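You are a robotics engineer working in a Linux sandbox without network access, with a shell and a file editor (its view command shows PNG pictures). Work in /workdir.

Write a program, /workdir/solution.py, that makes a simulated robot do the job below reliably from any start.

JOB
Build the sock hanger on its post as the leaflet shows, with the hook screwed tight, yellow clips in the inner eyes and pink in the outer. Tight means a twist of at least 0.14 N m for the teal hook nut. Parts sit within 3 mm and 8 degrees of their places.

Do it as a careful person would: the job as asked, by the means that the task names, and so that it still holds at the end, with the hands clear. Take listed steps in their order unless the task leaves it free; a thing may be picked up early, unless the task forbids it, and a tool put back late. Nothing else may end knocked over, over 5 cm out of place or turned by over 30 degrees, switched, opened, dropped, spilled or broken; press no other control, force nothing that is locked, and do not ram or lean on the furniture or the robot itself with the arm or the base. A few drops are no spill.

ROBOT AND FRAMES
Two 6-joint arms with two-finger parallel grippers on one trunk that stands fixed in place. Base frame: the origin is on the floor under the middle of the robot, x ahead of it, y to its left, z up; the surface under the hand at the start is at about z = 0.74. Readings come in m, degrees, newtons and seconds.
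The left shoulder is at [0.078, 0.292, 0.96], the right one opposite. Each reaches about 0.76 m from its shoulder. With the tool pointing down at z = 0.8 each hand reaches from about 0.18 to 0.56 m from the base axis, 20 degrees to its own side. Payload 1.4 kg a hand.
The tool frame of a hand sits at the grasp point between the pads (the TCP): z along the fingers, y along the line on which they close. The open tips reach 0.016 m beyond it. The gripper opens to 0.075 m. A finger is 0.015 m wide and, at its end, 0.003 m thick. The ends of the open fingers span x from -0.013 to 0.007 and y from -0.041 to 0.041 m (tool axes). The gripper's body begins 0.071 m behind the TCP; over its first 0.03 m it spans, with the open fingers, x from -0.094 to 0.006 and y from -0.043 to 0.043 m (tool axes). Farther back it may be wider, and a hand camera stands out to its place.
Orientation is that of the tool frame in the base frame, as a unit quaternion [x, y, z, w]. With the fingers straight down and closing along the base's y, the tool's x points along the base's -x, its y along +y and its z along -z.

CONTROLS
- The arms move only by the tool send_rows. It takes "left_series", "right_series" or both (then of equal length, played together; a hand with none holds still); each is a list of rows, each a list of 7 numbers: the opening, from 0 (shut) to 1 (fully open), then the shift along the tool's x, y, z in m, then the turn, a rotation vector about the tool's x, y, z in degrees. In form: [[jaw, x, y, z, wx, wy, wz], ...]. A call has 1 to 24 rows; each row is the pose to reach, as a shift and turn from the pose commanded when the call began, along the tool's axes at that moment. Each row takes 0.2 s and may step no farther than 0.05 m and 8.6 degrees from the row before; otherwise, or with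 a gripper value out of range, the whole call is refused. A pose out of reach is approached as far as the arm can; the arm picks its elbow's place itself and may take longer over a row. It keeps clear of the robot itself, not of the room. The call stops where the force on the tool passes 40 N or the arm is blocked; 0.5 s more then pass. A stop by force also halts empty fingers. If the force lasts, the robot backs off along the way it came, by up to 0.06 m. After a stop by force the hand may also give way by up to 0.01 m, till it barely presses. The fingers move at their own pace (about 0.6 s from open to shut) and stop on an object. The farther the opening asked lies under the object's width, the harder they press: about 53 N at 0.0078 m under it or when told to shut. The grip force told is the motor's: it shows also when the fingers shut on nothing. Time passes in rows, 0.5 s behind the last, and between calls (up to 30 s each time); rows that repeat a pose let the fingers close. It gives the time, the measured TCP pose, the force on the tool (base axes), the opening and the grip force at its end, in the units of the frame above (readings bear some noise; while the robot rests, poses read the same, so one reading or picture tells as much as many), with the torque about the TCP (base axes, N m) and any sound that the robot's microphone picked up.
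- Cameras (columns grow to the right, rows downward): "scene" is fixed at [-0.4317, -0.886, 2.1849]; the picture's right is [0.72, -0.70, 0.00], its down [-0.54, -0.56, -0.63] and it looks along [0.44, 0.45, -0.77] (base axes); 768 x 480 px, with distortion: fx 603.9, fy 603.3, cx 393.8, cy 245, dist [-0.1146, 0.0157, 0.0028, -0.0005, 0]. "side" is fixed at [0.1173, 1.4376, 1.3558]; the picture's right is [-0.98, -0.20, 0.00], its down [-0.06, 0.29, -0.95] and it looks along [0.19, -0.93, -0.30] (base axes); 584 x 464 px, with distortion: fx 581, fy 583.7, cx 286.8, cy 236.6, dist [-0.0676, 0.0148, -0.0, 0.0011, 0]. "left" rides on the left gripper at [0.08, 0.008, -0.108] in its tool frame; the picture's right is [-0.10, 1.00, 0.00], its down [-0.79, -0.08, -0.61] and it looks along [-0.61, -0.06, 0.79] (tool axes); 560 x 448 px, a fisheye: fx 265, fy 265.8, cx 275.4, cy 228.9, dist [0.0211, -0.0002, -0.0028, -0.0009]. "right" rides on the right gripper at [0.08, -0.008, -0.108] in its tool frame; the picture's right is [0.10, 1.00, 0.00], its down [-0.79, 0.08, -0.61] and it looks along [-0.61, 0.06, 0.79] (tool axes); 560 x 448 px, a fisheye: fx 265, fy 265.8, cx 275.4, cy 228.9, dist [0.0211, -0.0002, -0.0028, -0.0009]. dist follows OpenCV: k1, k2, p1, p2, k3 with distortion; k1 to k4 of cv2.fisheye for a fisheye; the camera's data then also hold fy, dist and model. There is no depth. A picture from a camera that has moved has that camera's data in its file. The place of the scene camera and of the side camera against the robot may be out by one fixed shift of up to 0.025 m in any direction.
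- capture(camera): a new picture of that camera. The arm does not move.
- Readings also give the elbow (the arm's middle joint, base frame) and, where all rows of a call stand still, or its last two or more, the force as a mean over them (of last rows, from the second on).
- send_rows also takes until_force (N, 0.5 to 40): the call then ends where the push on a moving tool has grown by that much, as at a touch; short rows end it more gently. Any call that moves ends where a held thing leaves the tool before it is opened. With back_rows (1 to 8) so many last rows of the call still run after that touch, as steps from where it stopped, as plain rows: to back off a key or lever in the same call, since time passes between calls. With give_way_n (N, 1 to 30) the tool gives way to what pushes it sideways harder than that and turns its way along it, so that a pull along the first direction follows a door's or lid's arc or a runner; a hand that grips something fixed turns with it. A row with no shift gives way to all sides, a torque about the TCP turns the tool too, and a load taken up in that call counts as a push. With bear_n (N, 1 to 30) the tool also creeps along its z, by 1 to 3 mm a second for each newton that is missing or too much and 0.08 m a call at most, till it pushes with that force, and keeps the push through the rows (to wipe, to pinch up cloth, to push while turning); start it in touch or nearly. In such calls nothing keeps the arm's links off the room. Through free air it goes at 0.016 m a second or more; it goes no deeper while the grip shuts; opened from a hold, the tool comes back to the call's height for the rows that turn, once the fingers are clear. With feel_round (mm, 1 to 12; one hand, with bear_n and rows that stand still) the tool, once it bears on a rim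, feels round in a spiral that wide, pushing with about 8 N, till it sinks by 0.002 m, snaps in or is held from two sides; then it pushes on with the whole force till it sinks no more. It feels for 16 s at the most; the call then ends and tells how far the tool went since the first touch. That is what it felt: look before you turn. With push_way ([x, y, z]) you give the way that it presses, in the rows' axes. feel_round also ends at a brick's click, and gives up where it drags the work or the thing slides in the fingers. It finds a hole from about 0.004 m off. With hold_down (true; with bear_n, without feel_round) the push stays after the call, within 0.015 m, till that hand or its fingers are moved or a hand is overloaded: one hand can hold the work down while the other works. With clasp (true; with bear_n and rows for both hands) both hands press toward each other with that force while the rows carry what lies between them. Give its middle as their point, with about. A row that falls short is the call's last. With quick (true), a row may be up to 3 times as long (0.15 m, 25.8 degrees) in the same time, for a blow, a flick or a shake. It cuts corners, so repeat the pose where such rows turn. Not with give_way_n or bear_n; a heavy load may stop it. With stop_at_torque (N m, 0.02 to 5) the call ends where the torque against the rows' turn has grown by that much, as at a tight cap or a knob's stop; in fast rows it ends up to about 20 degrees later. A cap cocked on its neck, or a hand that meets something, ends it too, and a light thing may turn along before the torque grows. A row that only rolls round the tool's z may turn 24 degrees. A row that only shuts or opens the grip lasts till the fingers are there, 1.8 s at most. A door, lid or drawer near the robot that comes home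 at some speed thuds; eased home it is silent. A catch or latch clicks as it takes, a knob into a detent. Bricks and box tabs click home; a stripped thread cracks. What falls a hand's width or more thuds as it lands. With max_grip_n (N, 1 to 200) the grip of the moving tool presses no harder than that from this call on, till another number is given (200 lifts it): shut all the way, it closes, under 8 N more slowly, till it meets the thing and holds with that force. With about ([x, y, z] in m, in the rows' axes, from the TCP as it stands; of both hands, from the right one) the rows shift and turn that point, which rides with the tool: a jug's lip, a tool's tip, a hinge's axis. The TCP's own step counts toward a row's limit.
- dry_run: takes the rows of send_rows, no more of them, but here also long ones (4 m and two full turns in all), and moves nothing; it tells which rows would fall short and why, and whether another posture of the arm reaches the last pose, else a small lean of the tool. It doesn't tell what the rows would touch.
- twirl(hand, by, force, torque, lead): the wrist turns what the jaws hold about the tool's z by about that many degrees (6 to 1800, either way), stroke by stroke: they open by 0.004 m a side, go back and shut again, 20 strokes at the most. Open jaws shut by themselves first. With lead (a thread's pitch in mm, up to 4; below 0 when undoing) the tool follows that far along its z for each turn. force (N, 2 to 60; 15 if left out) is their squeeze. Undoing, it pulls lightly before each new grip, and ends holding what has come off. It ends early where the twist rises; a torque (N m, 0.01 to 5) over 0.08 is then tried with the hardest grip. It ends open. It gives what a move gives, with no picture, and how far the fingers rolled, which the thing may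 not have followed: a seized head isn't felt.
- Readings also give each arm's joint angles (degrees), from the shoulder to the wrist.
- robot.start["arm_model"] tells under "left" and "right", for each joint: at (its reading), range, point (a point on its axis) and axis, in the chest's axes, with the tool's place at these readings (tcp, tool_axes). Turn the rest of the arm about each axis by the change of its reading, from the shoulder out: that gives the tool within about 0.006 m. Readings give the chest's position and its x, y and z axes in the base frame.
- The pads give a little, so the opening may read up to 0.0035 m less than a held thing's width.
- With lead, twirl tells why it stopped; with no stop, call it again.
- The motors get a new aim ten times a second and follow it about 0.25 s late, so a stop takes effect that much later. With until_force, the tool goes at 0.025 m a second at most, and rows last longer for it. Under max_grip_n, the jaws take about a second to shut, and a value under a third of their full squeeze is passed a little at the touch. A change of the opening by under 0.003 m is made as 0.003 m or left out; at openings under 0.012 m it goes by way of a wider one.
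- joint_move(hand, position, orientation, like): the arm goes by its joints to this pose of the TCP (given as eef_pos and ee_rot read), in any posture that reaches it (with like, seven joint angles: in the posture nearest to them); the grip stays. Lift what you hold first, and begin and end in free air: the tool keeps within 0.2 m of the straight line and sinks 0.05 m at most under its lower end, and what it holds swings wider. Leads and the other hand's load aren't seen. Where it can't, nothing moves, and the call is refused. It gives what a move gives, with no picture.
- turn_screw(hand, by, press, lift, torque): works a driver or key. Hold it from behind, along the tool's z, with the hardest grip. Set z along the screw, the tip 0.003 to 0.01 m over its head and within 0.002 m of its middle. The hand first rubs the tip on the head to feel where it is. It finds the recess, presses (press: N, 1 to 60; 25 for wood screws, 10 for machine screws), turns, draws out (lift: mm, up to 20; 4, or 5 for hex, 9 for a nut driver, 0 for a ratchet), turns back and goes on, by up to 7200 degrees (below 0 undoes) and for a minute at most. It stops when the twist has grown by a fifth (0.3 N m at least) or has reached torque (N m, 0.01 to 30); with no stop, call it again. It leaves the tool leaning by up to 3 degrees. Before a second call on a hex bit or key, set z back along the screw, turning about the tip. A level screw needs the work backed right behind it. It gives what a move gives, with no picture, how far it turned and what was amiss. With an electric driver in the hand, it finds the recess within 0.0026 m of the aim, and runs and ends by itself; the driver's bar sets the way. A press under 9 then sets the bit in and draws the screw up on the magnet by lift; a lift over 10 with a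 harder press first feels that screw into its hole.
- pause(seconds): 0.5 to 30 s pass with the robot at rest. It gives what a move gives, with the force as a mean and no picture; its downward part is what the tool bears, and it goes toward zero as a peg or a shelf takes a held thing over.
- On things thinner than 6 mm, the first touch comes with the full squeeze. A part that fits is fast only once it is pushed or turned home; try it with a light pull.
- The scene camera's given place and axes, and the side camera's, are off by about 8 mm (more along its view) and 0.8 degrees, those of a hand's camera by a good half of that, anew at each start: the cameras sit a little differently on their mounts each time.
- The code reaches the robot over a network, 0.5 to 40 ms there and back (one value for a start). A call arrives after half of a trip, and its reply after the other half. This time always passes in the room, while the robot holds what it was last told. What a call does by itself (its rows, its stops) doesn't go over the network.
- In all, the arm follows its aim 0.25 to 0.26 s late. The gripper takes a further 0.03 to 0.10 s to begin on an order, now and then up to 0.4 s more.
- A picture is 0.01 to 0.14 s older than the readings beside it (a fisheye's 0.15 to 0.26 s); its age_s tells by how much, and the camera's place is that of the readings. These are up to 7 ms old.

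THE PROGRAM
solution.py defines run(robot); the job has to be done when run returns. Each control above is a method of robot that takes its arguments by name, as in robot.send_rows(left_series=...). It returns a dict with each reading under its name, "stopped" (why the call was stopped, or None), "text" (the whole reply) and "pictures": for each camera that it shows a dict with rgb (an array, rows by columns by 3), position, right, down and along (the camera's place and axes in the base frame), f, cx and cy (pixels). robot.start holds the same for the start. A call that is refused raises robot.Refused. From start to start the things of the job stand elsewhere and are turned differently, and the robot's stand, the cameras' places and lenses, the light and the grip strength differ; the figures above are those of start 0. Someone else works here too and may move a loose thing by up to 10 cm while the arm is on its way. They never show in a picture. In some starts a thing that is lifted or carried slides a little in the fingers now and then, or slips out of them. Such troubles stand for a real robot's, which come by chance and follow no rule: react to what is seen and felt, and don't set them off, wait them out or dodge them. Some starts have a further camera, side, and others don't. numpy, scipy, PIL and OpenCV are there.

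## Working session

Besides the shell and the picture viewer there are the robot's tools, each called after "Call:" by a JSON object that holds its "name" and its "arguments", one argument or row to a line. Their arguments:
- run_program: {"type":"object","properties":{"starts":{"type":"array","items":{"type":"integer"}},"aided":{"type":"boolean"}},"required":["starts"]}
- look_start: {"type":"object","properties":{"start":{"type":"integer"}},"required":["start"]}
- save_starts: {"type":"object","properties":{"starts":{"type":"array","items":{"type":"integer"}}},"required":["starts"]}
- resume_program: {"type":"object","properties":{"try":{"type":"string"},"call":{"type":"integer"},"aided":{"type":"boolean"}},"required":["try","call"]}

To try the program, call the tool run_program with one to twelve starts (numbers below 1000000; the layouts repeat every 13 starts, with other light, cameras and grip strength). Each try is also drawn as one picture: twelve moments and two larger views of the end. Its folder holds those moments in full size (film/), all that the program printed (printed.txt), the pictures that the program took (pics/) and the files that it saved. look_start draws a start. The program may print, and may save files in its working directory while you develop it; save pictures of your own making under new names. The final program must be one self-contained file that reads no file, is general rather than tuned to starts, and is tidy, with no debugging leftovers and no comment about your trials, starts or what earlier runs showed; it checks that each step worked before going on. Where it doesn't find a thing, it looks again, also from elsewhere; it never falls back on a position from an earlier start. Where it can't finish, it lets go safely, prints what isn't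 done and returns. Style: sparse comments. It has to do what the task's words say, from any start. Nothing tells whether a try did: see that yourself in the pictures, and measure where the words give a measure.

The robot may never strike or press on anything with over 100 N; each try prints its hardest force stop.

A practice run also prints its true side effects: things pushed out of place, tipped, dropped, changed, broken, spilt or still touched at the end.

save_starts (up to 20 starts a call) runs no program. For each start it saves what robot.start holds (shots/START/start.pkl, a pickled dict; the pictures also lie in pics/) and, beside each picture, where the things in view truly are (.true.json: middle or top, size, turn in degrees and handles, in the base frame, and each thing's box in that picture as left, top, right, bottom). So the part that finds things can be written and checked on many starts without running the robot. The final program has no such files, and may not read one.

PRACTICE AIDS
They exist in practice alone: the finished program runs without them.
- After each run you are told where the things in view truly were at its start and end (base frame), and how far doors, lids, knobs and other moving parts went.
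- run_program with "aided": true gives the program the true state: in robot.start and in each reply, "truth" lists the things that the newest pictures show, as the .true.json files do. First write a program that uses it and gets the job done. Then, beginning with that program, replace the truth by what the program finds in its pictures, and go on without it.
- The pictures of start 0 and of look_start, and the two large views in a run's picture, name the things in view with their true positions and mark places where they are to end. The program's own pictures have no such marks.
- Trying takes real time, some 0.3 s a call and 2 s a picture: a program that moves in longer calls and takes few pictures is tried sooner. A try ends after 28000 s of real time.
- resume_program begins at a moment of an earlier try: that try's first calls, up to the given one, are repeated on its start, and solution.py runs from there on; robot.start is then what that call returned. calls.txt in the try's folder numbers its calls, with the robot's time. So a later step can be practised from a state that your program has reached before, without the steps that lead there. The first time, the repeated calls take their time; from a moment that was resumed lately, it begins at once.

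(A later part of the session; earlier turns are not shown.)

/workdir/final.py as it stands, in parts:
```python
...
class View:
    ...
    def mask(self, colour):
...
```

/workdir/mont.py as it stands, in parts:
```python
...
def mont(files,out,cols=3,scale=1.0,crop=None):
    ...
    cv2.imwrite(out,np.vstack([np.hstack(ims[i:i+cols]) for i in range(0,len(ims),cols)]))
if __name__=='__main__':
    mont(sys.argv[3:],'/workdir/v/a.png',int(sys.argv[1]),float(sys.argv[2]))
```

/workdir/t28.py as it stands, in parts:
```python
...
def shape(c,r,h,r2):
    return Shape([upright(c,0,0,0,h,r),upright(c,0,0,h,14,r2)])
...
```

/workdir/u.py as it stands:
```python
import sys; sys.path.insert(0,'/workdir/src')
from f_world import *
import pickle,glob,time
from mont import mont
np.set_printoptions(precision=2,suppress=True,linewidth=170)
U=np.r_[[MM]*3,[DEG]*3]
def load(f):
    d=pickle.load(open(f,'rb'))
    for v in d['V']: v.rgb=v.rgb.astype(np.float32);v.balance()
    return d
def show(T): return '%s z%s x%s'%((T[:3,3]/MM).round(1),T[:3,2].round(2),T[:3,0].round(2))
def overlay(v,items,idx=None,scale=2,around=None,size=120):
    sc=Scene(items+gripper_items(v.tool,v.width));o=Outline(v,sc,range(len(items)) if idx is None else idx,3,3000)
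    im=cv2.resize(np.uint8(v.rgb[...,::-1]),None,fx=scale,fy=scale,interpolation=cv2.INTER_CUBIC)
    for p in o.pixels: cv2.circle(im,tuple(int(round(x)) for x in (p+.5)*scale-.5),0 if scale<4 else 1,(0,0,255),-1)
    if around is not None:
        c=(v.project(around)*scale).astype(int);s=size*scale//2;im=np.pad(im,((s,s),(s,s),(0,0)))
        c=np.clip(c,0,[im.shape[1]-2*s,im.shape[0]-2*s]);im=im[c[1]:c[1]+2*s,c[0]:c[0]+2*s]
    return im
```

```bash
cd /workdir; grep -v -E " (look|FOUND|CHECKP)" runs/022_start7/log.txt | sed -E 's/^ *[0-9]+ //; s/ +/ /g; s/\. / /g; s/ x\[[^]]*\]//g; s/-0 /0 /g' | cut -c1-140 | head -120
```

```text
c8 t9 board [np.float64(0.77)] 665
c16 t20 board [np.float64(0.78)] 551
c35 t64 STEP hanger arm [-134.7 370.3 759.1] z[ 0 0 1.] right at [-108 370 771.] tilt 20 head 0 c6.0 [ 14.2 14.2 817 ] z[0 0 1.]
c40 t107 confirm hanger arm 0.99 84 abs 0.00 [ 0.4 -0.2 -0.7 -0.3 -0.5 -0.1]
c42 t108 confirm hanger arm 1.00 85 abs 0.00 [ 0.4 -0.2 -0.3 -0.6 -0.2 0.2]
c44 t111 grip 13.2 of 14.0 miss [-1.1 1 -1.2]
c46 t112 confirm hanger arm 0.88 36 abs 0.00 [-0.3 0.1 0.4 -0.2 0.5 -0.3]
c46 t112 TRUTH [-75 370 787.] yaw 0.0 tilt 1 mine-true [ 0.8 -0.4 0 ]
c48 t117 confirm hanger arm 1.00 48 abs 0.00 [-0.1 -0.3 0.3 -0.4 0 0.1]
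c48 t117 TRUTH [ 55 55 848.] yaw 45.0 tilt 1 mine-true [ 1.1 1.4 -1.4]
c50 t118 confirm hanger arm 1.00 39 abs 0.00 [ 0 -0.1 0.2 -0.2 -0.1 0 ]
c50 t118 TRUTH [ 54 55 834.] yaw 45.0 tilt 0 mine-true [ 1.6 0.6 -1.2]
c50 t118 line [-1.2 -0.9 -0.3] [-0.5 -0.1 -0.3]
c53 t121 confirm hanger arm 1.00 40 abs 0.00 [-0.1 -0.1 0 -0.1 -0.1 0 ]
c53 t121 TRUTH [ 55 56 832.] yaw 45.0 tilt 1 mine-true [ 1 0.6 -0.4]
c53 t121 line [-0.6 -0.1 -1.6] [-0.2 0.3 0.1]
c55 t122 confirm hanger arm 1.00 27 abs 0.00 [-0.4 -0.1 -0.3 0.3 -0.1 -0.2]
c55 t122 TRUTH [ 56 56 822.] yaw 45.0 tilt 1 mine-true [ 0.8 0.8 -1 ]
c55 t122 seat [ 0 0.3 -1.1 0.2 0 -0.1] [ 0.6 -0.8 2.7]
c58 t125 confirm hanger arm 1.00 63 abs 0.00 [ 1.3 1.6 -1.6 -0.1 0 0 ]
c58 t125 TRUTH [ 56 56 822.] yaw 45.0 tilt 0 mine-true [ 1.9 2.3 -1.7]
c58 t125 STEP hanger arm [-134.7 255.9 758.7] z[0 0 1.] right at [-108 256 771.] tilt 20 head 0 c6.2 [ 14.2 -14.2 817 ] z[0 0 1.]
c61 t130 confirm hanger arm 0.97 103 abs 0.00 [ 0.7 0.2 -0.4 -0.4 -0.3 0 ]
c63 t132 confirm hanger arm 1.00 81 abs 0.00 [ 0.5 0.1 -0.5 -0.4 -0.2 -0.2]
c65 t134 grip 13.2 of 14.0 miss [ 0.2 -0.6 0 ]
c67 t136 confirm hanger arm 0.93 43 abs 0.00 [-1.2 0.1 -0.1 -0.2 0.3 -0.2]
c67 t136 TRUTH [-75 255 791.] yaw 0.0 tilt 0 mine-true [ 2 0.5 -1 ]
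c71 t142 confirm hanger arm 1.00 44 abs 0.00 [ 0.2 0.1 -0.1 0.5 -0.4 -0.2]
c71 t142 TRUTH [ 54 -56 850.] yaw -45.0 tilt 1 mine-true [ 1.6 -1.7 -0.8]
c73 t144 confirm hanger arm 1.00 38 abs 0.00 [ 0.3 0.1 -0.2 0.5 -0.5 -0.1]
c73 t144 TRUTH [ 54 -56 834.] yaw -45.0 tilt 0 mine-true [ 1.6 -1.8 -1.5]
c73 t144 line [-0.8 -1 -1.1] [ 0.4 -0.6 -0.2]
c76 t147 confirm hanger arm 1.00 38 abs 0.00 [ 0.3 -0.1 -0.2 0.4 -0.4 0 ]
c76 t147 TRUTH [ 54 -55 834.] yaw -45.0 tilt 1 mine-true [ 2 -2 -1.2]
c76 t147 line [-0.5 -0.3 -0.5] [ 0.5 -0.2 -0.1]
c78 t148 confirm hanger arm 1.00 27 abs 0.00 [0 -0.1 0.4 0 0.4 0 ]
c78 t148 TRUTH [ 56 -56 823.] yaw -45.0 tilt 1 mine-true [ 2 -2.1 -1.2]
c78 t148 seat [ 1.4 -1.4 -0.4 -0.1 -0.1 -0.1] [ 0.3 -0.5 0.6]
c81 t151 confirm hanger arm 1.00 70 abs 0.00 [ 1.5 -1.9 -1.9 0.2 -0.2 0.1]
c81 t151 TRUTH [ 56 -56 822.] yaw -45.0 tilt 0 mine-true [ 2.3 -2.5 -1.9]
c81 t151 STEP hanger arm [-134.8 198.8 758.7] z[ 0 0 1.] right at [-53 199 770.] tilt 10 head 0 c7.3 [-14.2 14.2 817 ] z[0 0 1.]
c84 t156 confirm hanger arm 0.90 132 abs 0.18 [ 0.5 0.8 0.4 0.1 0.2 -0.1]
c84 t156 MISHAP the hanger arm is not where it was
c89 t165 confirm hanger arm 0.86 240 abs 0.03 [ 0.2 0.5 0.5 0.8 0.2 0 ]
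c89 t165 STEP hanger arm [-134.6 199.3 759.2] z[ 0.01 -0.02 1 ] right at [-99 199 775.] tilt 20 head 0 c7.5 [-14.2 14.2 817 ] z[0 0 1.]
c92 t169 confirm hanger arm 0.83 101 abs 0.12 [-0.1 0.3 0.1 0.8 -0.3 -0.1]
c94 t171 confirm hanger arm 0.81 84 abs 0.18 [-0.1 0.2 -0.1 0.3 0 -0.1]
c94 t171 MISHAP the hanger arm is not where it was
c101 t184 confirm hanger arm 0.89 247 abs 0.05 [ 0.1 -0.7 -0.5 -0.9 0.1 0.2]
c101 t184 STEP hanger arm [-134.8 313.3 758.9] z[ 0 -0.01 1 ] right at [-103 313 773.] tilt 10 head 0 c8.4 [-14.2 14.2 817 ] z[0 0 1.]
c104 t189 confirm hanger arm 0.83 112 abs 0.12 [ 0.6 0.2 -0.5 0.2 -0.1 -0.1]
c106 t190 confirm hanger arm 0.78 80 abs 0.13 [ 0.2 -0.1 -0.3 0 0.1 0 ]
c108 t193 grip 13.2 of 14.0 miss [ 1 -1 2.4]
c110 t195 confirm hanger arm 0.76 44 abs 0.17 [ 2.6 0 -1.1 0.6 -1.3 -0.4]
c110 t195 confirm hanger arm 0.85 50 abs 0.16 [ 3.5 0.4 -4.3 1 -3.1 -0.6]
c110 t195 MISHAP the hanger arm is askew in the fingers
c118 t207 confirm hanger arm 0.72 103 abs 0.12 [-3.4 -3.5 -4.4 0 -2.3 1.9]
c118 t207 TRUTH [-132 36 754.] yaw -77.0 tilt 0 mine-true [0.3 0.4 1 ]
c124 t218 confirm hanger arm 0.84 214 abs 0.00 [ 0.3 -0.9 -1 0.3 -0.8 0 ]
c124 t218 STEP hanger arm [-144.9 93.9 749 ] z[0.05 0.01 1 ] right at [-139 70 766.] tilt 3 head 103 c8.3 [-14.2 14.2 817 ] z[0 0 1.]
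c127 t221 confirm hanger arm 0.88 108 abs 0.00 [ 0 0.2 0.1 0.4 0.2 -0.1]
c129 t223 confirm hanger arm 0.92 128 abs 0.00 [-0.3 -0.1 -0.1 -0.1 1.5 0 ]
c131 t225 grip 13.6 of 14.0 miss [ 0.6 -1 -0.2]
c133 t227 confirm hanger arm 0.90 112 abs 0.00 [ 0.7 -0.8 0 -0.5 -0.7 -0.7]
c133 t227 TRUTH [-129 36 783.] yaw -78.0 tilt 1 mine-true [-0.2 0.1 -0.6]
c137 t236 confirm hanger arm 0.95 105 abs 0.08 [ 0.3 0.3 0 0 0.1 0.6]
c137 t236 TRUTH [-57 54 850.] yaw 136.0 tilt 1 mine-true [ 0.7 0.4 -0.2]
c139 t238 confirm hanger arm 0.93 107 abs 0.08 [0 0 0.3 -0.2 0 0 ]
c139 t238 TRUTH [-57 55 834.] yaw 135.0 tilt 1 mine-true [ 0.2 0.8 -0.5]
c139 t238 line [-0.1 -0.8 -0.1] [-0.2 0.3 0.1]
c141 t239 confirm hanger arm 0.93 112 abs 0.07 [-0.1 -0.1 1 -0.5 -0.8 -0.2]
c141 t239 TRUTH [-57 58 821.] yaw 135.0 tilt 1 mine-true [ 0.6 0 -0.1]
c141 t239 seat [ 0 1.1 -0.6 -0.1 -0.5 -0.3] [1.8 0.7 3 ]
c144 t242 confirm hanger arm 0.95 138 abs 0.07 [ 0.2 1.1 -0.1 0.6 -0.6 -0.3]
c144 t242 TRUTH [-57 57 822.] yaw 135.0 tilt 0 mine-true [ 0.7 0.9 -0.1]
c144 t242 STEP hanger arm [-134.6 198.9 758.8] z[ 0 -0.01 1 ] right at [-104 199 776.] tilt 1 head 0 c16.7 [-155.1 -127.2 749 ] z[0 0 1.]
c147 t246 confirm hanger arm 0.89 118 abs 0.02 [ 0.5 0.6 -0.4 0.4 -0.1 -0.2]
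c149 t248 confirm hanger arm 0.90 102 abs 0.02 [ 0.1 0.1 -0.3 0.3 -0.1 -0.1]
c151 t250 grip 13.2 of 14.0 miss [-0.1 0.8 -0.4]
c153 t252 confirm hanger arm 0.91 53 abs 0.03 [ 0 0.4 -0.6 0.1 -1.1 -0.4]
c153 t252 TRUTH [-75 200 792.] yaw 0.0 tilt 1 mine-true [ 1.3 -0.2 -1.5]
c157 t260 confirm hanger arm 0.91 53 abs 0.00 [0 0 -0.1 0 -0.1 0 ]
c157 t260 TRUTH [-128 -74 783.] yaw 60.0 tilt 2 mine-true [ 0.3 0.5 -1.7]
c159 t262 confirm hanger arm 0.84 48 abs 0.00 [0 -0.1 0.5 0.2 0.1 0.1]
c159 t262 TRUTH [-131 -75 756.] yaw 60.0 tilt 2 mine-true [ 0.2 1.1 -0.9]
c159 t262 seat [-5.7 1.3 1.4 0.3 1.1 0.2] [-3.3 0.8 3.8]
c162 t264 confirm hanger arm 0.93 103 abs 0.00 [-5.4 1.5 -1.7 1 0.9 0.3]
c162 t264 TRUTH [-131 -75 754.] yaw 60.0 tilt 0 mine-true [ 0.3 1.4 -1.3]
c162 t264 STEP hanger arm [-160.5 -125.7 747.3] z[ 0.02 -0.02 1 ] right at [-147 -103 766.] tilt 1 head -120 c2.7 None
c166 t278 confirm hanger arm 0.90 111 abs 0.00 [-0.1 -0.8 1.4 -1.3 -0.7 0 ]
c168 t280 confirm hanger arm 0.95 110 abs 0.00 [ 0.3 -0.2 0.2 -1.2 -1.4 -0.1]
c170 t282 grip 13.2 of 14.0 miss [ 0.5 -0.6 0.1]
c174 t288 confirm hanger arm 0.96 113 abs 0.00 [ 0.1 0.2 0.3 0.4 -0.3 -0.1]
c174 t288 TRUTH [-132 -75 841.] yaw 60.0 tilt 0 mine-true [ 0.9 0.7 -0.7]
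c182 t305 confirm hanger arm 0.91 115 abs 0.00 [ 0.2 -0.4 -2.4 0.4 2 -0.4]
c182 t305 TRUTH [-75 207 754.] yaw -72.0 tilt 0 mine-true [ 0.9 -1.2 -0.2]
c182 t305 STEP hanger arm [-92.7 263 749.5] z[0.04 0 1 ] right at [-84 239 767.] tilt 2 head 108 c8.1 [-14.2 -14.2 817 ] z[0 0 1.]
c185 t308 confirm hanger arm 0.91 114 abs 0.00 [-0.2 0.5 0 -0.1 0.9 0 ]
c187 t310 confirm hanger arm 0.88 121 abs 0.00 [-0.3 -0.2 -0.3 -0.6 1.5 0 ]
c189 t312 grip 13.4 of 14.0 miss [ 0.1 0.9 -1.6]
c191 t314 confirm hanger arm 0.83 102 abs 0.00 [ 0.3 -0.1 0 -0.3 -0.7 -0.1]
c191 t314 TRUTH [-75 207 781.] yaw -72.0 tilt 1 mine-true [ 1 -0.8 0.1]
c195 t321 confirm hanger arm 0.99 115 abs 0.11 [ 0 -0.2 0.4 -0.2 -0.8 -0.1]
c195 t321 TRUTH [-55 -56 852.] yaw -135.0 tilt 2 mine-true [-0.7 -0.5 0 ]
c197 t322 confirm hanger arm 0.98 113 abs 0.12 [0 0 0.3 -0.1 -0.3 0 ]
c197 t322 TRUTH [-56 -56 834.] yaw -134.0 tilt 2 mine-true [-0.3 -0.2 -0.3]
c197 t322 line [0.2 0.6 0.7] [ 0 -0.6 0.2]
c199 t324 confirm hanger arm 0.95 119 abs 0.13 [ 0 0 0.5 0.3 -0.4 0 ]
c199 t324 TRUTH [-57 -57 822.] yaw -135.0 tilt 1 mine-true [-0.2 0.2 -0.4]
c199 t324 seat [-0.6 -0.1 -0.1 0.2 -0.2 0 ] [-1.1 0.3 1 ]
c202 t326 confirm hanger arm 0.96 144 abs 0.00 [-0.7 0.1 0.2 0.9 0.3 0.1]
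c202 t326 TRUTH [-57 -57 822.] yaw -135.0 tilt 0 mine-true [-0.3 0.3 -0.3]
c207 t334 confirm hanger arm 0.88 150 abs 0.07 [ 0.1 0 0 -1.5 -1.1 0.4]
c207 t334 TRUTH [-57 -57 822.] yaw -135.0 tilt 0 mine-true [0 0.1 0.2]
c207 t334 confirm hanger arm 0.93 187 abs 0.01 [-1.9 1.4 1.7 0.9 -0.2 0.1]
c207 t334 TRUTH [ 55 -56 822.] yaw -45.0 tilt 0 mine-true [ 1.4 -1.1 -0.7]
c207 t334 confirm hanger arm 0.97 241 abs 0.01 [-0.4 -2 1.2 -1.4 -1.1 0.2]
c207 t334 TRUTH [ 56 56 822.] yaw 45.0 tilt 0 mine-true [ 1.3 0.6 -0.7]
c207 t334 confirm hanger arm 0.97 252 abs 0.21 [-0.1 0.1 0.4 -0.7 0.8 0.1]
c211 t342 confirm hanger arm 0.95 266 abs 0.00 [0 -0.2 0.3 -0.4 0.1 0 ]
```

```bash
cd /workdir && cat vw.py; grep -v -E " (look|FOUND|CHECKP)" runs/022_start7/log.txt | sed -E 's/^ *[0-9]+ //; s/ +/ /g; s/\. / /g; s/ x\[[^]]*\]//g; s/-0 /0 /g' | cut -c1-130 | sed -n 121,175p; ls runs/022_start7/views | wc -l; ls runs/022_start7/pics | head -3
```

```text
"""vw.py RUN idx... : last views with the world's overlay from the newest checkpoint"""
from u import *
R=glob.glob('/workdir/runs/%s*'%sys.argv[1])[0];fs=sorted(glob.glob(R+'/views/*.pkl'));ims=[]
sc=float(sys.argv[2])
for i in sys.argv[3:]:
    v=pickle.load(open(fs[int(i)],'rb'));im=v.rgb[40:340,110:450,::-1]
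    ims.append(cv2.resize(np.ascontiguousarray(im),None,fx=sc,fy=sc,interpolation=cv2.INTER_CUBIC))
mont(ims,'/workdir/v/a.png',min(len(ims),int(1400/340/sc)),1)
c211 t342 STEP clamp disc [ 65.1 234.9 756.6] z[0 0 1.] right at [ 64 234 773.] tilt 20 head 15 c7.6 [ 0 0 827.] z[0 0 1.]
c214 t349 confirm clamp disc 0.86 89 abs 0.06 [ 0.3 0.3 0 -0.3 0.2 0 ]
c216 t350 confirm clamp disc 0.87 90 abs 0.22 [ 0.1 0.1 -0.3 0.1 0 0 ]
c216 t350 MISHAP the clamp disc is not where it was
c222 t360 confirm clamp disc 0.95 175 abs 0.00 [-0.1 -0.1 0.6 -0.1 -0.2 0 ]
c222 t360 STEP clamp disc [ 65.3 235.1 757.1] z[0 0.01 1 ] right at [ 64 234 774.] tilt 20 head 45 c7.6 [ 0 0 827.] z[0 0 1.]
c225 t365 confirm clamp disc 0.96 101 abs 0.00 [0 -0.1 -0.4 0.1 -0.1 0 ]
c227 t366 confirm clamp disc 0.78 82 abs 0.06 [-0.1 -0.2 0.2 -0.4 0.1 0 ]
c229 t369 grip 55.0 of 57.0 miss [ 0.5 0.2 -1.1]
c231 t371 confirm clamp disc 0.75 73 abs 0.21 [-0.2 0.1 -0.1 0.5 0.2 0 ]
c231 t371 confirm clamp disc 0.78 77 abs 0.21 [-0.2 0 0 0.4 0.2 0 ]
c231 t371 MISHAP the clamp disc is askew in the fingers
c239 t384 confirm clamp disc 0.90 98 abs 0.00 [-0.3 -0.8 -0.5 -0.3 -0.1 0 ]
c239 t384 TRUTH [ 47 167 753.] yaw 156.0 tilt 0 mine-true [ 0.5 1.4 -0.1]
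c245 t394 confirm clamp disc 0.79 138 abs 0.00 [ 0 -0.7 -0.1 -0.6 -0.1 0 ]
c245 t394 STEP clamp disc [ 47.5 167.6 748.7] z[0 0.01 1 ] right at [ 47 169 765.] tilt 1 head 106 c2.0 None
c248 t402 confirm clamp disc 0.90 90 abs 0.00 [0.5 0.6 0.5 0.5 0 0 ]
c250 t403 confirm clamp disc 0.88 75 abs 0.00 [-0.3 -0.9 -1.1 -0.2 0.1 0 ]
c252 t406 grip 53.8 of 57.0 miss [ 0.3 0 -1.5]
c256 t412 confirm clamp disc 0.55 48 abs 0.07 [-0.2 0.4 -0.1 6 2.9 0 ]
c256 t412 confirm clamp disc 0.47 32 abs 0.05 [0 0.8 0.4 8.5 1.7 0.2]
c256 t412 TRUTH [ 46 166 831.] yaw 157.0 tilt 0 mine-true [ 0.6 0 -1.9]
c262 t419 confirm clamp disc 0.81 68 abs 0.00 [ 0.4 -0.1 -2.5 0.2 -0.9 0 ]
c262 t419 TRUTH [ 1 121 753.] yaw 137.0 tilt 0 mine-true [ 0.2 0.6 -0.4]
c262 t419 STEP clamp disc [ 1.1 121.6 748.6] z[ 0.01 0 1 ] right at [ 0 123 766.] tilt 1 head 127 c2.2 None
c265 t428 confirm clamp disc 0.88 87 abs 0.00 [ 0.1 0.3 0.5 -0.1 -0.4 0 ]
c267 t430 confirm clamp disc 0.89 92 abs 0.00 [ 0.1 0 0.2 -0.2 -0.4 0 ]
c269 t433 grip 54.8 of 57.0 miss [-0.2 0.3 0.5]
c273 t438 confirm clamp disc 0.49 42 abs 0.02 [ 0.2 0.1 -0.9 3.9 2 -0.1]
c273 t438 confirm clamp disc 0.57 41 abs 0.03 [-0.8 0.7 -1.2 6.5 7.5 -0.4]
c273 t438 TRUTH [ 2 123 841.] yaw 137.0 tilt 0 mine-true [ 1 -0.6 -1.1]
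c280 t451 confirm clamp disc 0.85 84 abs 0.00 [ 0.9 -0.8 -4.8 3.8 3.1 -0.1]
c280 t451 TRUTH [-73 252 753.] yaw -13.0 tilt 0 mine-true [ 1 0.5 -0.4]
c280 t451 STEP clamp disc [-72 252.5 748.6] z[0 0.01 1 ] left at [-72 251 765.] tilt 0 head -79 c2.0 None
c284 t470 confirm clamp disc 0.80 77 abs 0.00 [-0.2 -0.6 0 0.3 0.1 0 ]
c286 t471 confirm clamp disc 0.85 75 abs 0.00 [ 0 0.1 -0.2 0.3 0.3 0 ]
c288 t474 grip 55.6 of 57.0 miss [ 1.2 -0.4 -0.9]
c292 t480 confirm clamp disc 0.83 76 abs 0.11 [ 0.1 -1.2 0.3 -0.7 0.2 0 ]
c292 t480 TRUTH [-73 252 833.] yaw -13.0 tilt 1 mine-true [ 1.1 -0.4 -1 ]
c299 t492 confirm clamp disc 0.88 84 abs 0.00 [-1.3 0.9 -0.8 -1 1.3 0 ]
c299 t492 TRUTH [-78 290 753.] yaw 120.0 tilt 0 mine-true [ 0.7 -2 -0.5]
c299 t492 STEP clamp disc [-77.3 288 748.5] z[0.01 0.01 1 ] left at [-76 289 765.] tilt 0 head 28 c2.0 None
c302 t501 confirm clamp disc 0.88 85 abs 0.06 [-0.1 1.5 0.2 0.1 0 0 ]
c304 t503 confirm clamp disc 0.88 89 abs 0.19 [ 0 0 0 0.4 -0.1 0 ]
c304 t503 MISHAP the clamp disc is not where it was
c311 t520 confirm clamp disc 0.89 127 abs 0.00 [ 0.2 0.3 -0.6 0.7 -1 0 ]
c311 t520 STEP clamp disc [-77.3 289.7 748.1] z[-0.01 -0.01 1 ] left at [-78 289 765.] tilt 0 head -136 c2.2 None
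c316 t539 confirm clamp disc 0.84 80 abs 0.00 [-0.7 0.2 0.3 -0.2 0.4 0 ]
c318 t540 confirm clamp disc 0.83 85 abs 0.00 [ 0.2 -0.4 0.4 0 -0.2 0 ]
c320 t543 grip 55.6 of 57.0 miss [ 0.1 0 -0.7]
c324 t549 confirm clamp disc 0.91 86 abs 0.02 [0 0 0.1 0 -0.6 0 ]
c324 t549 TRUTH [-79 290 845.] yaw 120.0 tilt 0 mine-true [-0.1 0.3 -0.7]
c330 t558 confirm clamp disc 0.89 87 abs 0.00 [ 0.1 -0.6 -3.9 1.3 1.8 0 ]
c330 t558 TRUTH [-73 280 753.] yaw -174.0 tilt 0 mine-true [ 0.4 0.3 -0.5]
c330 t558 STEP clamp disc [-72.6 280.3 748.5] z[0 0 1.] right at [-71 281 765.] tilt 0 head 12 c1.9 None
166
000_left.json
000_left.png
000_right.json
```

```bash
cd /workdir && cat u.py mont.py | head -60; cat > vc.py <<'E'
"""vc.py RUNDIR scale mode call... : views by call number; mode: p plain, f full, t/w/y/k masks"""
from u import *
from f_world import *
def views(R):
    calls=[]
    for l in open(R+'/log.txt'):
        w=l.split()
        if len(w)>3 and w[3]=='look' and int(w[1][1:]) not in calls: calls.append(int(w[1][1:]))
    return dict(zip(calls,sorted(glob.glob(R+'/views/*.pkl'))))
def load(R,c):
    V=views(R);k=max(x for x in V if x<=c);v=pickle.load(open(V[k],'rb'));v.rgb=v.rgb.astype(np.float32);return v
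if __name__=='__main__':
    R=glob.glob('/workdir/runs/%s*'%sys.argv[1])[0];sc=float(sys.argv[2]);mode=sys.argv[3];ims=[]
    for c in sys.argv[4:]:
        v=load(R,int(c));im=v.rgb.astype(np.uint8)
        for m,col in (('t',TEAL),('w',WHITE),('y',YELLOW),('k',PINK)):
            if m in mode:
                cs,_=cv2.findContours(np.uint8(v.mask(col)),cv2.RETR_LIST,cv2.CHAIN_APPROX_NONE);im=np.ascontiguousarray(im);cv2.drawContours(im,cs,-1,(255,0,0),1)
        im=im[:,:,::-1] if 'f' in mode else im[40:340,110:450,::-1]
        im=cv2.resize(np.ascontiguousarray(im),None,fx=sc,fy=sc,interpolation=cv2.INTER_CUBIC);cv2.putText(im,c,(5,20),0,.6,(0,255,255),2);ims.append(im)
    mont(ims,'/workdir/v/a.png',min(len(ims),int(1420/ims[0].shape[1])),1)
E
python3 vc.py 022_start7 1.35 tw 84 94 110 207 216 231
```

```text
import sys; sys.path.insert(0,'/workdir/src')
from f_world import *
import pickle,glob,time
from mont import mont
np.set_printoptions(precision=2,suppress=True,linewidth=170)
U=np.r_[[MM]*3,[DEG]*3]
def load(f):
    d=pickle.load(open(f,'rb'))
    for v in d['V']: v.rgb=v.rgb.astype(np.float32);v.balance()
    return d
def show(T): return '%s z%s x%s'%((T[:3,3]/MM).round(1),T[:3,2].round(2),T[:3,0].round(2))
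def overlay(v,items,idx=None,scale=2,around=None,size=120):
    sc=Scene(items+gripper_items(v.tool,v.width));o=Outline(v,sc,range(len(items)) if idx is None else idx,3,3000)
    im=cv2.resize(np.uint8(v.rgb[...,::-1]),None,fx=scale,fy=scale,interpolation=cv2.INTER_CUBIC)
    for p in o.pixels: cv2.circle(im,tuple(int(round(x)) for x in (p+.5)*scale-.5),0 if scale<4 else 1,(0,0,255),-1)
    if around is not None:
        c=(v.project(around)*scale).astype(int);s=size*scale//2;im=np.pad(im,((s,s),(s,s),(0,0)))
        c=np.clip(c,0,[im.shape[1]-2*s,im.shape[0]-2*s]);im=im[c[1]:c[1]+2*s,c[0]:c[0]+2*s]
    return im
import cv2,sys,glob,numpy as np,os
def mont(files,out,cols=3,scale=1.0,crop=None):
    ims=[]
    for f in files:
        im=cv2.imread(f) if isinstance(f,str) else f
        if crop: im=im[crop[1]:crop[3],crop[0]:crop[2]]
        im=cv2.resize(im,None,fx=scale,fy=scale,interpolation=cv2.INTER_CUBIC if scale>1 else cv2.INTER_AREA)
        if isinstance(f,str): cv2.putText(im,os.path.basename(f)[:-4],(4,16),0,.55,(0,0,255),2)
        ims.append(im)
    H=max(i.shape[0] for i in ims);W=max(i.shape[1] for i in ims)
    ims=[np.pad(i,((0,H-i.shape[0]),(0,W-i.shape[1]),(0,0))) for i in ims]
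    while len(ims)%cols: ims.append(np.zeros_like(ims[0]))
    cv2.imwrite(out,np.vstack([np.hstack(ims[i:i+cols]) for i in range(0,len(ims),cols)]))
if __name__=='__main__':
    mont(sys.argv[3:],'/workdir/v/a.png',int(sys.argv[1]),float(sys.argv[2]))
```

View /workdir/v/a.png

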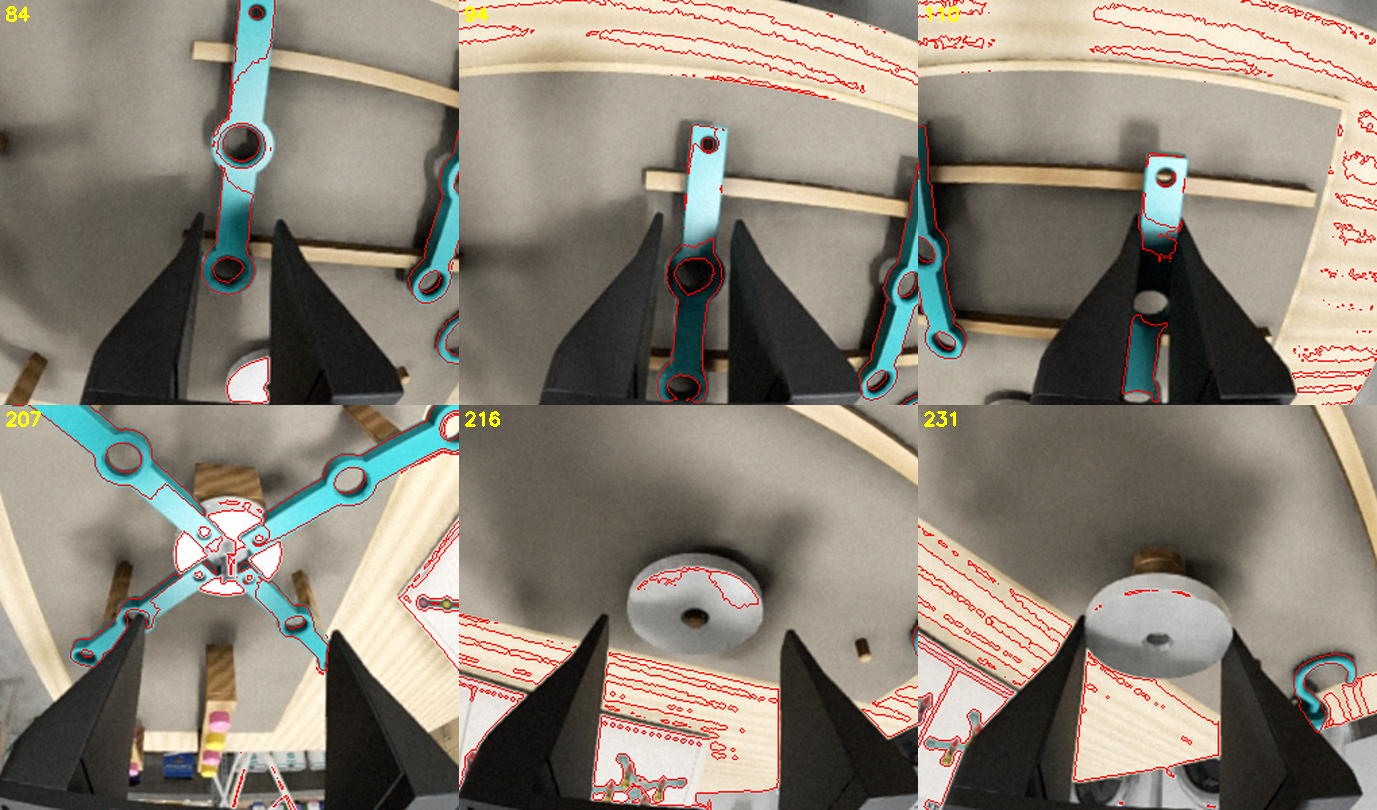

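```bash
cd /workdir && cat > rl.sh <<'E'
#!/bin/bash
# rl.sh RUNDIR [exclude] : compact log
grep -v -E " (FOUND|CHECKP${2:+|$2})" runs/$1*/log.txt -h | sed -E 's/^ *[0-9]+ //; s/ t[0-9]+ / /; s/ +/ /g; s/\. / /g; s/\.\]/]/g; s/\[ /[/g; s/ \]/]/g; s/ x\[[^]]*\]//g; s/-0 /0 /g; s/hanger //; s/(yellow|pink) clip/\1/; s/confirm/cf/; s/mine-true/m-t/; s/\.0 tilt/ tilt/' | cut -c1-130
E
chmod +x rl.sh; ./rl.sh 022_start0 "look|confirm|TRUTH|twist|grip|line" | head -75
```

```text
c9 board [np.float64(0.83)] 629
c17 board [np.float64(0.87)] 621
c37 STEP arm [-134.8 313.2 758.8] z[0 0.01 1] right at [-108 313 771] tilt 20 head 0 c6.1 [14.2 14.2 817] z[0 0 1]
c55 seat [0.9 0.2 -0.3 -0.1 0 -0.1] [0.8 0 1.8]
c58 STEP arm [-134.7 256.2 758.7] z[0 0 1] right at [-108 256 771] tilt 20 head 0 c6.1 [14.2 -14.2 817] z[0 0 1]
c78 seat [1 -0.1 -0.2 0.6 -0.3 -0.2] [0.7 0.2 1]
c81 STEP arm [-134.7 199.2 758.6] z[0 -0.01 1] right at [-103 199 773] tilt 10 head 0 c6.5 [-14.2 14.2 817] z[0 0 1]
c99 seat [0.2 0.8 -1.4 1.1 0.5 0.3] [-0.4 0.7 0.3]
c102 STEP arm [-134.7 370.3 759] z[0 -0.01 1] left at [-48 370 771] tilt 1 head 0 c15.7 [-135 341.5 759] z[0 0 1]
c117 seat [-0.6 0 0.5 -0.3 0.2 0.1] [0.3 0.2 3.3]
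c120 STEP arm [-135.7 341.4 759.5] z[0.01 0 1] right at [-111 341 774] tilt 10 head -180 c9.3 [-14.2 -14.2 817] z[0 0 1]
c142 seat [-0.8 0.3 -0.8 0 0.1 0.1] [-2 -1.3 2.3]
c150 STEP clamp disc [65.1 235.2 757] z[0 -0.01 1] right at [61 235 773] tilt 30 head -1 c7.8 [0 0 827] z[0 0 1]
c171 seat [0.2 -0.4 -0.9 -0.2 -0.2 -0] [0 0.3 2]
c179 STEP hook nut [1.6 381.8 766] z[0.98 0.06 -0.17] left at [14 383 771] tilt 20 head 4 c8.4 [0 0 841.4] z[0 0 1]
c200 seat [-0.2 -0.1 -0.8 0.4 -0.5 0.1] [-1.9 1.4 1.6]
c211 screw right 13.392497753751096 20.0
c324 STEP yellow [-95.3 -204.8 817.1] z[0.01 0 1] right at [-93 -205 834] tilt 1 head -17 c8.7 [-55.1 -50.9 826.9] z[0 0 1]
c346 seat [0.6 0 0.4 -0.2 0.3 -0.1] [0.3 0 0.7]
c349 STEP yellow [15 -259 817] z[0 0.01 1] right at [15 -261 834] tilt 0 head -77 c8.7 [55 51.2 826.8] z[-0.02 0.02 1]
c375 seat [-0.1 0.4 1.1 -0.1 0.4 -0] [0.7 -0.2 3.3]
c378 STEP yellow [-95.3 -313 816.8] z[0.01 -0.02 1] right at [-94 -315 834] tilt 1 head -66 c8.9 [-50.6 55.6 826.5] z[-0.01 -0.02 
c397 seat [-1 -0.8 -0.3 -0.3 -0.1 -0.2] [-1.3 -1 1.5]
c400 STEP yellow [15 -367 816.8] z[0.01 0.01 1] right at [17 -366 834] tilt 1 head 32 c8.9 [51.1 -54.2 826.6] z[-0.03 -0.03 1]
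c416 MISHAP the arm is not where it was
c450 STEP yellow [-87.3 248.8 759.7] z[-0.63 -0.77 0.11] left at [-94 240 770] tilt 14 head -129 c18.5 [-95 -205 817] z[0 0 1]
c470 seat [-0.7 0 5.1 0.2 0.7 0] [-1 4.5 5.1]
c473 MISHAP the yellow did not go in
c490 STEP yellow [56.6 174 759.7] z[0.38 0.92 0.1] left at [61 185 770] tilt 14 head 68 c17.4 [-95 -205 817] z[0 0 1]
c533 seat [0.3 -3.6 8.4 -0.8 -0.3 -0.3] [-2.6 2.5 1.7]
c551 seat [1.4 -3.7 6.5 -1.5 -0.7 -0.1] [0.8 -0.1 2.2]
c566 seat [-0.2 -2.7 4.9 -0.8 0.1 -0.2] [-0.8 0.9 1.7]
c567 MISHAP the yellow did not go in
c584 STEP yellow [37 149.2 761.5] z[0.37 0.93 0.08] left at [41 160 771] tilt 15 head 68 c17.2 [-95 -205 817] z[0 0 1]
c622 seat [0.9 -5.9 9.6 -0.1 -0.2 -0] [-1.4 4.2 1.9]
c637 seat [2.2 -3.8 8 -2 -0.6 0] [0.8 -2.3 1.8]
c655 seat [0.5 -3.5 11.1 -1.3 -0.8 -0.2] [0.5 -1.2 2]
c670 seat [1 -2.8 6.9 -1 -0.3 -0] [-0.9 1.8 1.5]
c671 MISHAP the yellow did not go in
c690 STEP yellow [73.8 185.6 759.6] z[-0.66 -0.74 0.12] left at [66 177 770] tilt 13 head -132 c17.3 [-95 -205 817] z[0 0 1]
c719 seat [0.2 -3.4 4 -0.3 0.1 -0] [-1.8 3.2 1.3]
c726 MISHAP the hand was held up
c743 STEP yellow [-23.4 -319.4 759.8] z[-0.81 0.58 0.12] right at [-30 -317 770] tilt 16 head -48 c6.6 None
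c751 MISHAP the hand was held up
c758 STEP yellow [-23.1 -320 758.9] z[-0.81 0.57 0.13] right at [-30 -313 769] tilt 16 head -69 c8.9 None
c766 MISHAP the yellow was not caught
c774 STEP yellow [-24.9 -324.2 758.4] z[-0.8 0.59 0.12] right at [-25 -323 766] tilt 43 head -29 c10.5 None
c794 STEP yellow [33.6 164.3 759.9] z[-0.99 -0.03 0.14] left at [28 164 771] tilt 2 head 2 c24.5 [-69.4 259.7 759.2] z[0.5 0.86 0.
c809 seat [-2.2 1.2 -0.3 0.3 0.7 0.2] [-0.8 1 8]
c812 STEP yellow [-71.6 261.3 759.8] z[0.5 0.86 0.12] left at [-66 271 770] tilt 13 head 60 c17.3 [-95 -205 817] z[0 0 1]
c845 seat [1.7 -3.4 10.5 -1 -0.2 0.2] [-2.3 5.6 3]
c857 seat [0.8 -2.6 2.2 -0.7 0.2 0.2] [-1.7 5.8 1]
c860 STEP yellow [-95.9 -204.6 817.1] z[-0.01 0 1] right at [-94 -206 834] tilt 0 head -30 c8.7 [52.2 -53 826.2] z[-0.01 -0.01 1]
c887 MISHAP the arm is not where it was
c917 STEP yellow [-87.8 321.7 759.7] z[-0.8 -0.59 0.1] left at [-97 315 770] tilt 14 head -144 c18.4 [-95 -205 817] z[0 0 1]
c930 MISHAP the hand was stopped: None
c946 STEP yellow [27.2 198.7 759.4] z[0.09 0.99 0.1] left at [28 210 769] tilt 14 head 85 c17.4 [-95 -205 817] z[0 0 1]
c992 seat [2.5 -4.9 8.4 -17.3 -7.1 -0.4] [-1 1.2 1.8]
c993 MISHAP the yellow did not go in
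c1009 STEP yellow [86.1 344.3 759.7] z[-0.22 0.97 0.11] left at [84 355 770] tilt 14 head 103 c17.7 [-95 -205 817] z[0 0 1]
c1033 MISHAP the yellow did not go in
c1050 STEP yellow [75.1 153.4 759.6] z[-0.78 -0.61 0.11] left at [66 146 770] tilt 14 head -142 c17.3 [-95 -205 817] z[0 0 1]
c1072 MISHAP the yellow did not go in
c1089 STEP yellow [58 189.8 759.2] z[0.03 1 0.09] left at [58 201 769] tilt 15 head 88 c17.6 [-95 -205 817] z[0 0 1]
c1098 MISHAP no clear way for the hand
c1110 STEP yellow [27.9 184.1 759.4] z[0.12 0.99 0.11] left at [29 195 769] tilt 14 head 83 c20.4 [-95 -205 817] z[0 0 1]
c1145 seat [1.1 -5.5 12.9 -1.9 -0.9 -0.2] [-0.6 3.3 1.9]
c1160 seat [1.6 -5.3 10.8 -2.3 -1 -0.1] [-0.9 1.9 2.7]
c1178 seat [1.4 -5.1 6 0.3 0 -0.3] [-1 3.1 1.3]
c1193 seat [2.1 -2.8 9.7 -1.7 -0.7 0] [-0.3 3.3 1.9]
c1194 MISHAP the yellow did not go in
c1210 STEP yellow [64.2 182.8 759.6] z[-0.71 -0.69 0.1] left at [56 175 770] tilt 14 head -136 c20.4 [-95 -205 817] z[0 0 1]
c1250 seat [1.4 -3.6 7.5 -1.1 0.3 -0.1] [-1.5 2.4 1.9]
c1251 MISHAP the yellow did not go in
c1267 STEP yellow [52.5 172.8 758.9] z[0.22 0.97 0.1] left at [55 184 769] tilt 15 head 77 c20.6 [-95 -205 817] z[0 0 1]
```

```bash
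cd /workdir && ./rl.sh 022_start0 | awk '{c=substr($1,2)+0; if ((c>=196&&c<=222)||(c>=310&&c<=349)||(c>=400&&c<=474)) print}' | cut -c1-110 | head -130
```

```text
c198 look l 0.88 156 span 9 [-0.8 0.1 -0.7 0 0.1 -0]
c198 cf hook nut 0.81 35 abs 0.00 [0 -0.1 0.1 0 0.1 0.1]
c198 TRUTH [0 -1 887] yaw -1 tilt 1 m-t [-0.6 1.2 -0.7]
c198 line [-0.7 0.3 -2.7] [0.2 0.2 0.1]
c200 look l 0.77 131 span 9 [-0.3 -0.4 0 -0.1 0 -0]
c200 cf hook nut 0.74 25 abs 0.00 [0.1 0 0 0.5 -0.5 0.1]
c200 cf hook nut 0.73 24 abs 0.00 [0.2 -0.8 0.5 1.1 -1 0.3]
c200 TRUTH [0 -1 881] yaw -1 tilt 1 m-t [-0.6 0.6 -1]
c200 seat [-0.2 -0.1 -0.8 0.4 -0.5 0.1] [-1.9 1.4 1.6]
c203 look l 0.85 173 span 9 [0.1 -0.5 -0.2 -0.1 0 -0]
c203 cf hook nut 0.92 92 abs 0.00 [-0.3 0.4 -0.3 0.7 -0.1 -1.8]
c203 TRUTH [0 0 881] yaw -1 tilt 0 m-t [-0.4 -0.1 -0.5]
c208 look r 0.97 97 span 9 [-1 1 -0.5 0 0.1 0]
c211 look r 0.96 419 span 9 [1.2 0.2 0.4 0.1 -0.1 -0.1]
c211 cf hook nut 1.00 126 abs 0.01 [0.1 0 -0.1 -0.8 0 0.2]
c211 TRUTH [0 0 881] yaw -1 tilt 0 m-t [-0.4 0.4 -0.6]
c211 screw right 13.392497753751096 20.0
c214 look r 0.92 389 span 9 [-0.8 -0.2 0.1 -0.1 0.1 0]
c214 cf hook nut 1.00 67 abs 0.01 [0.3 0.5 -0.9 0 0.1 0.1]
c214 TRUTH [0 0 881] yaw -1 tilt 0 m-t [0.4 0.5 -1.6]
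c216 look r 0.97 398 span 9 [1 -0.1 0.2 0.1 -0.1 0]
c216 cf hook nut 1.00 80 abs 0.02 [-0.2 0.4 0.8 0 -0.3 -0]
c216 TRUTH [0 0 881] yaw -1 tilt 0 m-t [-0.4 0.4 -0.8]
c219 twist -61 [4 -6 6] 0.00 0.4
c220 twist -77 [-5 -3 10] 0.03 0.8
c310 twist -15 [-5 -3 25] 0.20 2.0
c311 twist -23 [2 -9 27] 0.22 2.2
c312 twist -31 [-11 -1 32] 0.27 2.5
c313 twist -39 [1 -8 38] 0.32 3.1
c316 look r 0.91 290 span 9 [0.7 -0.4 -0.1 0 0.1 0.3]
c316 cf hook nut 0.97 61 abs 0.00 [0.2 -0.2 -0.5 -0.1 -0.1 1.1]
c316 TRUTH [0 0 875] yaw 145 tilt 0 m-t [0.1 -0.1 -0.7]
c320 look r 0.91 335 span 9 [1 -1.2 0.3 0 0 -0]
c324 look r 0.94 314 span 9 [-0.7 0.3 0 0 0.1 0.1]
c324 cf arm 0.99 233 abs 0.11 [-0.4 0.5 0.1 -0.8 -0.4 -1.7]
c324 TRUTH [-59 -54 822] yaw -137 tilt 0 m-t [-0.1 -0.6 -0.1]
c324 cf arm 0.99 198 abs 0.00 [0.4 -0.6 0.6 -1.1 -0.8 -1.9]
c324 TRUTH [59 54 822] yaw 43 tilt 0 m-t [0 0.9 -0.2]
c324 cf arm 0.99 176 abs 0.00 [-0.6 -0.2 0 0.7 -1.1 -1.7]
c324 TRUTH [54 -58 822] yaw -46 tilt 0 m-t [1.1 0 -0.4]
c324 cf arm 0.98 130 abs 0.03 [0.2 0.7 0.2 0.3 -0.2 -2.5]
c324 TRUTH [-54 59 822] yaw 133 tilt 0 m-t [-0.2 0.7 -0.5]
c324 STEP yellow [-95.3 -204.8 817.1] z[0.01 0 1] right at [-93 -205 834] tilt 1 head -17 c8.7 [-55.1 -50.9 82
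c328 look r 0.97 299 span 9 [2.2 0 -0.5 0.1 0 0]
c328 cf yellow 0.97 39 abs 0.00 [0.4 -0.4 -0.1 -0.3 -0.9 -0]
c330 look r 0.97 268 span 9 [0.2 -0.1 -0.3 0 0.1 -0]
c330 cf yellow 1.00 45 abs 0.00 [0 0.1 0.1 -0.2 -0.1 -0]
c332 grip 19.9 of 21.2 miss [0.6 0.2 -0.5]
c334 look r 0.97 417 span 9 [1.1 -0.8 -0.3 -0.1 -0.1 -0.2]
c334 cf yellow 0.93 51 abs 0.00 [1 -0.3 1 -0.1 0 -0]
c334 TRUTH [-95 -205 866] yaw -90 tilt 0 m-t [1.3 -0.2 -0.6]
c337 look r 0.94 179 span 9 [-0.3 -1.4 -0.1 -0.1 0 0.1]
c337 cf yellow 0.96 43 abs 0.00 [-0.1 -0.1 0.1 0.1 0 0]
c337 TRUTH [-57 -52 878] yaw -170 tilt 1 m-t [0.4 -0.5 -0.3]
c339 look r 0.91 166 span 9 [-0.2 -0.6 -0.2 0 0.1 -0]
c339 cf yellow 0.97 39 abs 0.00 [0 0 0 -0.1 0.1 0]
c339 TRUTH [-55 -51 867] yaw -171 tilt 1 m-t [-0.2 -0.6 -0.7]
c339 cf arm 0.98 105 abs 0.01 [0.2 -0.1 -0.1 -0.5 -0.5 0]
c339 line [-0.8 -0.1 0.1] [0.6 0.7 -0.3]
c341 look r 0.97 140 span 9 [0.1 -0.6 -0.1 0.1 0 -0]
c341 cf yellow 0.91 31 abs 0.05 [0.1 0.1 0.1 0.2 -0.4 0]
c341 TRUTH [-55 -50 816] yaw -170 tilt 1 m-t [-0.1 -0.2 -0.1]
c341 cf arm 1.00 64 abs 0.00 [-0.1 -0.1 -0.1 -0.2 -0.1 0]
c341 line [-0.2 1 -0.3] [0.5 -0.2 -0.1]
c344 look r 0.97 141 span 9 [-0.3 -0.3 -0.2 0 0 0.1]
c344 cf yellow 0.94 33 abs 0.01 [0 0.2 0.2 -0.2 0.3 -0]
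c344 TRUTH [-56 -51 816] yaw -170 tilt 1 m-t [0.8 -0.6 0.4]
c344 cf arm 1.00 70 abs 0.01 [0.1 0 -0.2 -0.4 -0.3 -0.2]
c344 line [-0.2 -0.2 0.4] [0.2 0.7 0.2]
c346 look r 0.98 131 span 9 [0 -0.1 0.1 0 0 -0]
c346 cf yellow 0.96 44 abs 0.00 [0.1 0.2 0.2 -0.1 -0.2 0]
c346 TRUTH [-55 -51 804] yaw -171 tilt 1 m-t [0.6 -0.5 -0.1]
c346 seat [0.6 0 0.4 -0.2 0.3 -0.1] [0.3 0 0.7]
c349 look r 0.97 128 span 9 [0.2 -0.7 -0.2 -0.1 -0.1 0]
c349 cf yellow 1.00 40 abs 0.02 [0.8 0.3 1.2 0.3 0.5 -0]
c349 TRUTH [-55 -51 804] yaw -170 tilt 0 m-t [0.8 0 0.7]
c349 STEP yellow [15 -259 817] z[0 0.01 1] right at [15 -261 834] tilt 0 head -77 c8.7 [55 51.2 826.8] z[-0.02
c400 look r 0.90 143 span 9 [0.2 0.9 -0.3 0.1 0 0]
c400 cf yellow 0.94 45 abs 0.02 [-1.1 -1.4 1.4 -0.6 0.2 -0]
c400 TRUTH [-52 54 804] yaw 59 tilt 0 m-t [0.2 0.1 0.3]
c400 STEP yellow [15 -367 816.8] z[0.01 0.01 1] right at [17 -366 834] tilt 1 head 32 c8.9 [51.1 -54.2 826.6] 
c404 look r 0.92 464 span 9 [0.5 0.5 0.3 -0.2 0 -0.1]
c404 cf yellow 1.00 39 abs 0.00 [0.7 -0.1 0 0.7 -1.1 0]
c406 look r 0.97 452 span 9 [-0.3 1.3 -0.5 0.1 0.1 0]
c406 cf yellow 0.98 41 abs 0.00 [0.1 0.1 0.5 -0.1 -0.1 -0]
c408 grip 19.9 of 21.2 miss [0 -0.9 -0.6]
c410 look r 0.95 583 span 9 [0.2 0.3 -0.5 0 0 -0.1]
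c410 cf yellow 0.85 33 abs 0.00 [-0.4 -0.3 -0.2 -0.1 0.7 -0]
c410 TRUTH [15 -368 864] yaw -91 tilt 0 m-t [1.2 0.4 0.1]
c414 look r 0.89 170 span 9 [-0.7 -1.3 0 -0.1 0 0.2]
c414 cf yellow 0.87 45 abs 0.01 [0.3 0.1 0.1 -0.1 -0.5 -0]
c414 TRUTH [50 -58 876] yaw 137 tilt 3 m-t [1.8 0.8 -0.4]
c416 look r 0.92 175 span 9 [-0.1 0 0 0 0 -0]
c416 cf yellow 0.87 34 abs 0.01 [-0.1 -0.2 -0.1 -0.4 0.7 0]
c416 TRUTH [51 -55 865] yaw 136 tilt 3 m-t [0.5 -0.3 -0]
c416 cf arm 0.98 111 abs 0.18 [0.5 0.3 -0.3 -0.8 1 0.7]
c416 MISHAP the arm is not where it was
c422 look r 0.94 241 span 9 [1.4 1.6 2.1 0.3 -0.1 0.1]
c426 look r 0.92 215 span 9 [0.4 -0.5 0.1 0 0.1 -0]
c426 cf yellow 0.05 3 abs 0.76 [0.3 -0.3 1.1 0 0.1 0.1]
c431 look r 0.99 156 span 9 [0.1 -0.8 0.3 0 -0.1 0]
c434 look r 0.99 289 span 9 [-1.3 0.6 -0.2 0.1 0 -0]
c434 cf arm 0.98 246 abs 0.00 [0.3 0.5 -0.6 -1.4 1.2 0.7]
c437 look r 0.73 212 span 9 [-0.5 0.2 -0.1 0 0.1 0.1]
c440 look r 0.87 241 span 9 [0.7 -1.1 -0.2 -0.1 0 0]
c440 cf yellow 0.42 56 abs 0.09 [-7.9 0.1 -8.4 1.4 -5.3 -5.8]
c446 look l 0.90 276 span 9 [-0.6 1.6 0.2 0.2 0 0.2]
c448 look l 0.85 308 span 9 [-0.6 -1.6 0.8 -0.1 0.1 -0.1]
c450 look l 0.97 388 span 9 [0.4 -0.1 0.7 0.1 -0.2 -0.1]
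c450 STEP yellow [-87.3 248.8 759.7] z[-0.63 -0.77 0.11] left at [-94 240 770] tilt 14 head -129 c18.5 [-95 -2
c454 look l 0.88 242 span 9 [-2 -0.6 -1.6 0 0.4 0]
c454 cf yellow 0.87 60 abs 0.00 [-0.1 0.3 -0.3 -0.1 0.1 0.1]
c456 look l 0.86 215 span 9 [-0.4 0 0.2 0.1 0.1 -0]
c456 cf yellow 0.81 57 abs 0.00 [0.1 0.1 -0.3 -0.4 0.3 0]
c458 grip 20.2 of 21.2 miss [0.1 0.5 -1.8]
c460 look l 0.84 223 span 9 [-0.1 -0.5 -0.4 0 0.1 -0.1]
c460 cf yellow 0.84 53 abs 0.00 [-0.2 0 -0.2 -0.1 0.1 0.4]
c460 TRUTH [-72 267 785] yaw -42 tilt 85 m-t [-0.3 -0.7 -1.4]
c464 look l 0.92 77 span 9 [1.6 -0.1 -1.7 0 -0.2 0.1]
c464 cf yellow 0.65 41 abs 0.00 [0.2 -0.3 -0.2 -0.7 0.2 -0]
c464 cf yellow 0.77 47 abs 0.00 [0.2 2.1 -1 -6.4 -0.2 -0.1]
c464 TRUTH [-92 -202 868] yaw -24 tilt 2 m-t [1 -2.1 -1.3]
c466 look l 0.93 89 span 9 [0 0.6 0.2 -0.1 0.1 -0.1]
c466 cf yellow 0.65 41 abs 0.00 [-0.1 0 0 0 0 0]
c466 cf yellow 0.66 41 abs 0.00 [0.1 -2.9 0.3 0.1 0 -0]
c466 TRUTH [-97 -203 857] yaw -24 tilt 8 m-t [1.2 -1.4 -0.7]
c466 line [-1 0.5 -0.2] [-0.2 0.3 -0.2]
c468 look l 0.97 61 span 9 [0.4 -0.2 -0.7 0 -0.1 -0.1]
c468 cf yellow 0.00 0 abs 0.00 [0 0 0 0 0 0]
c468 cf yellow 0.00 0 abs 0.00 [0 0 0 0 0 0]
```

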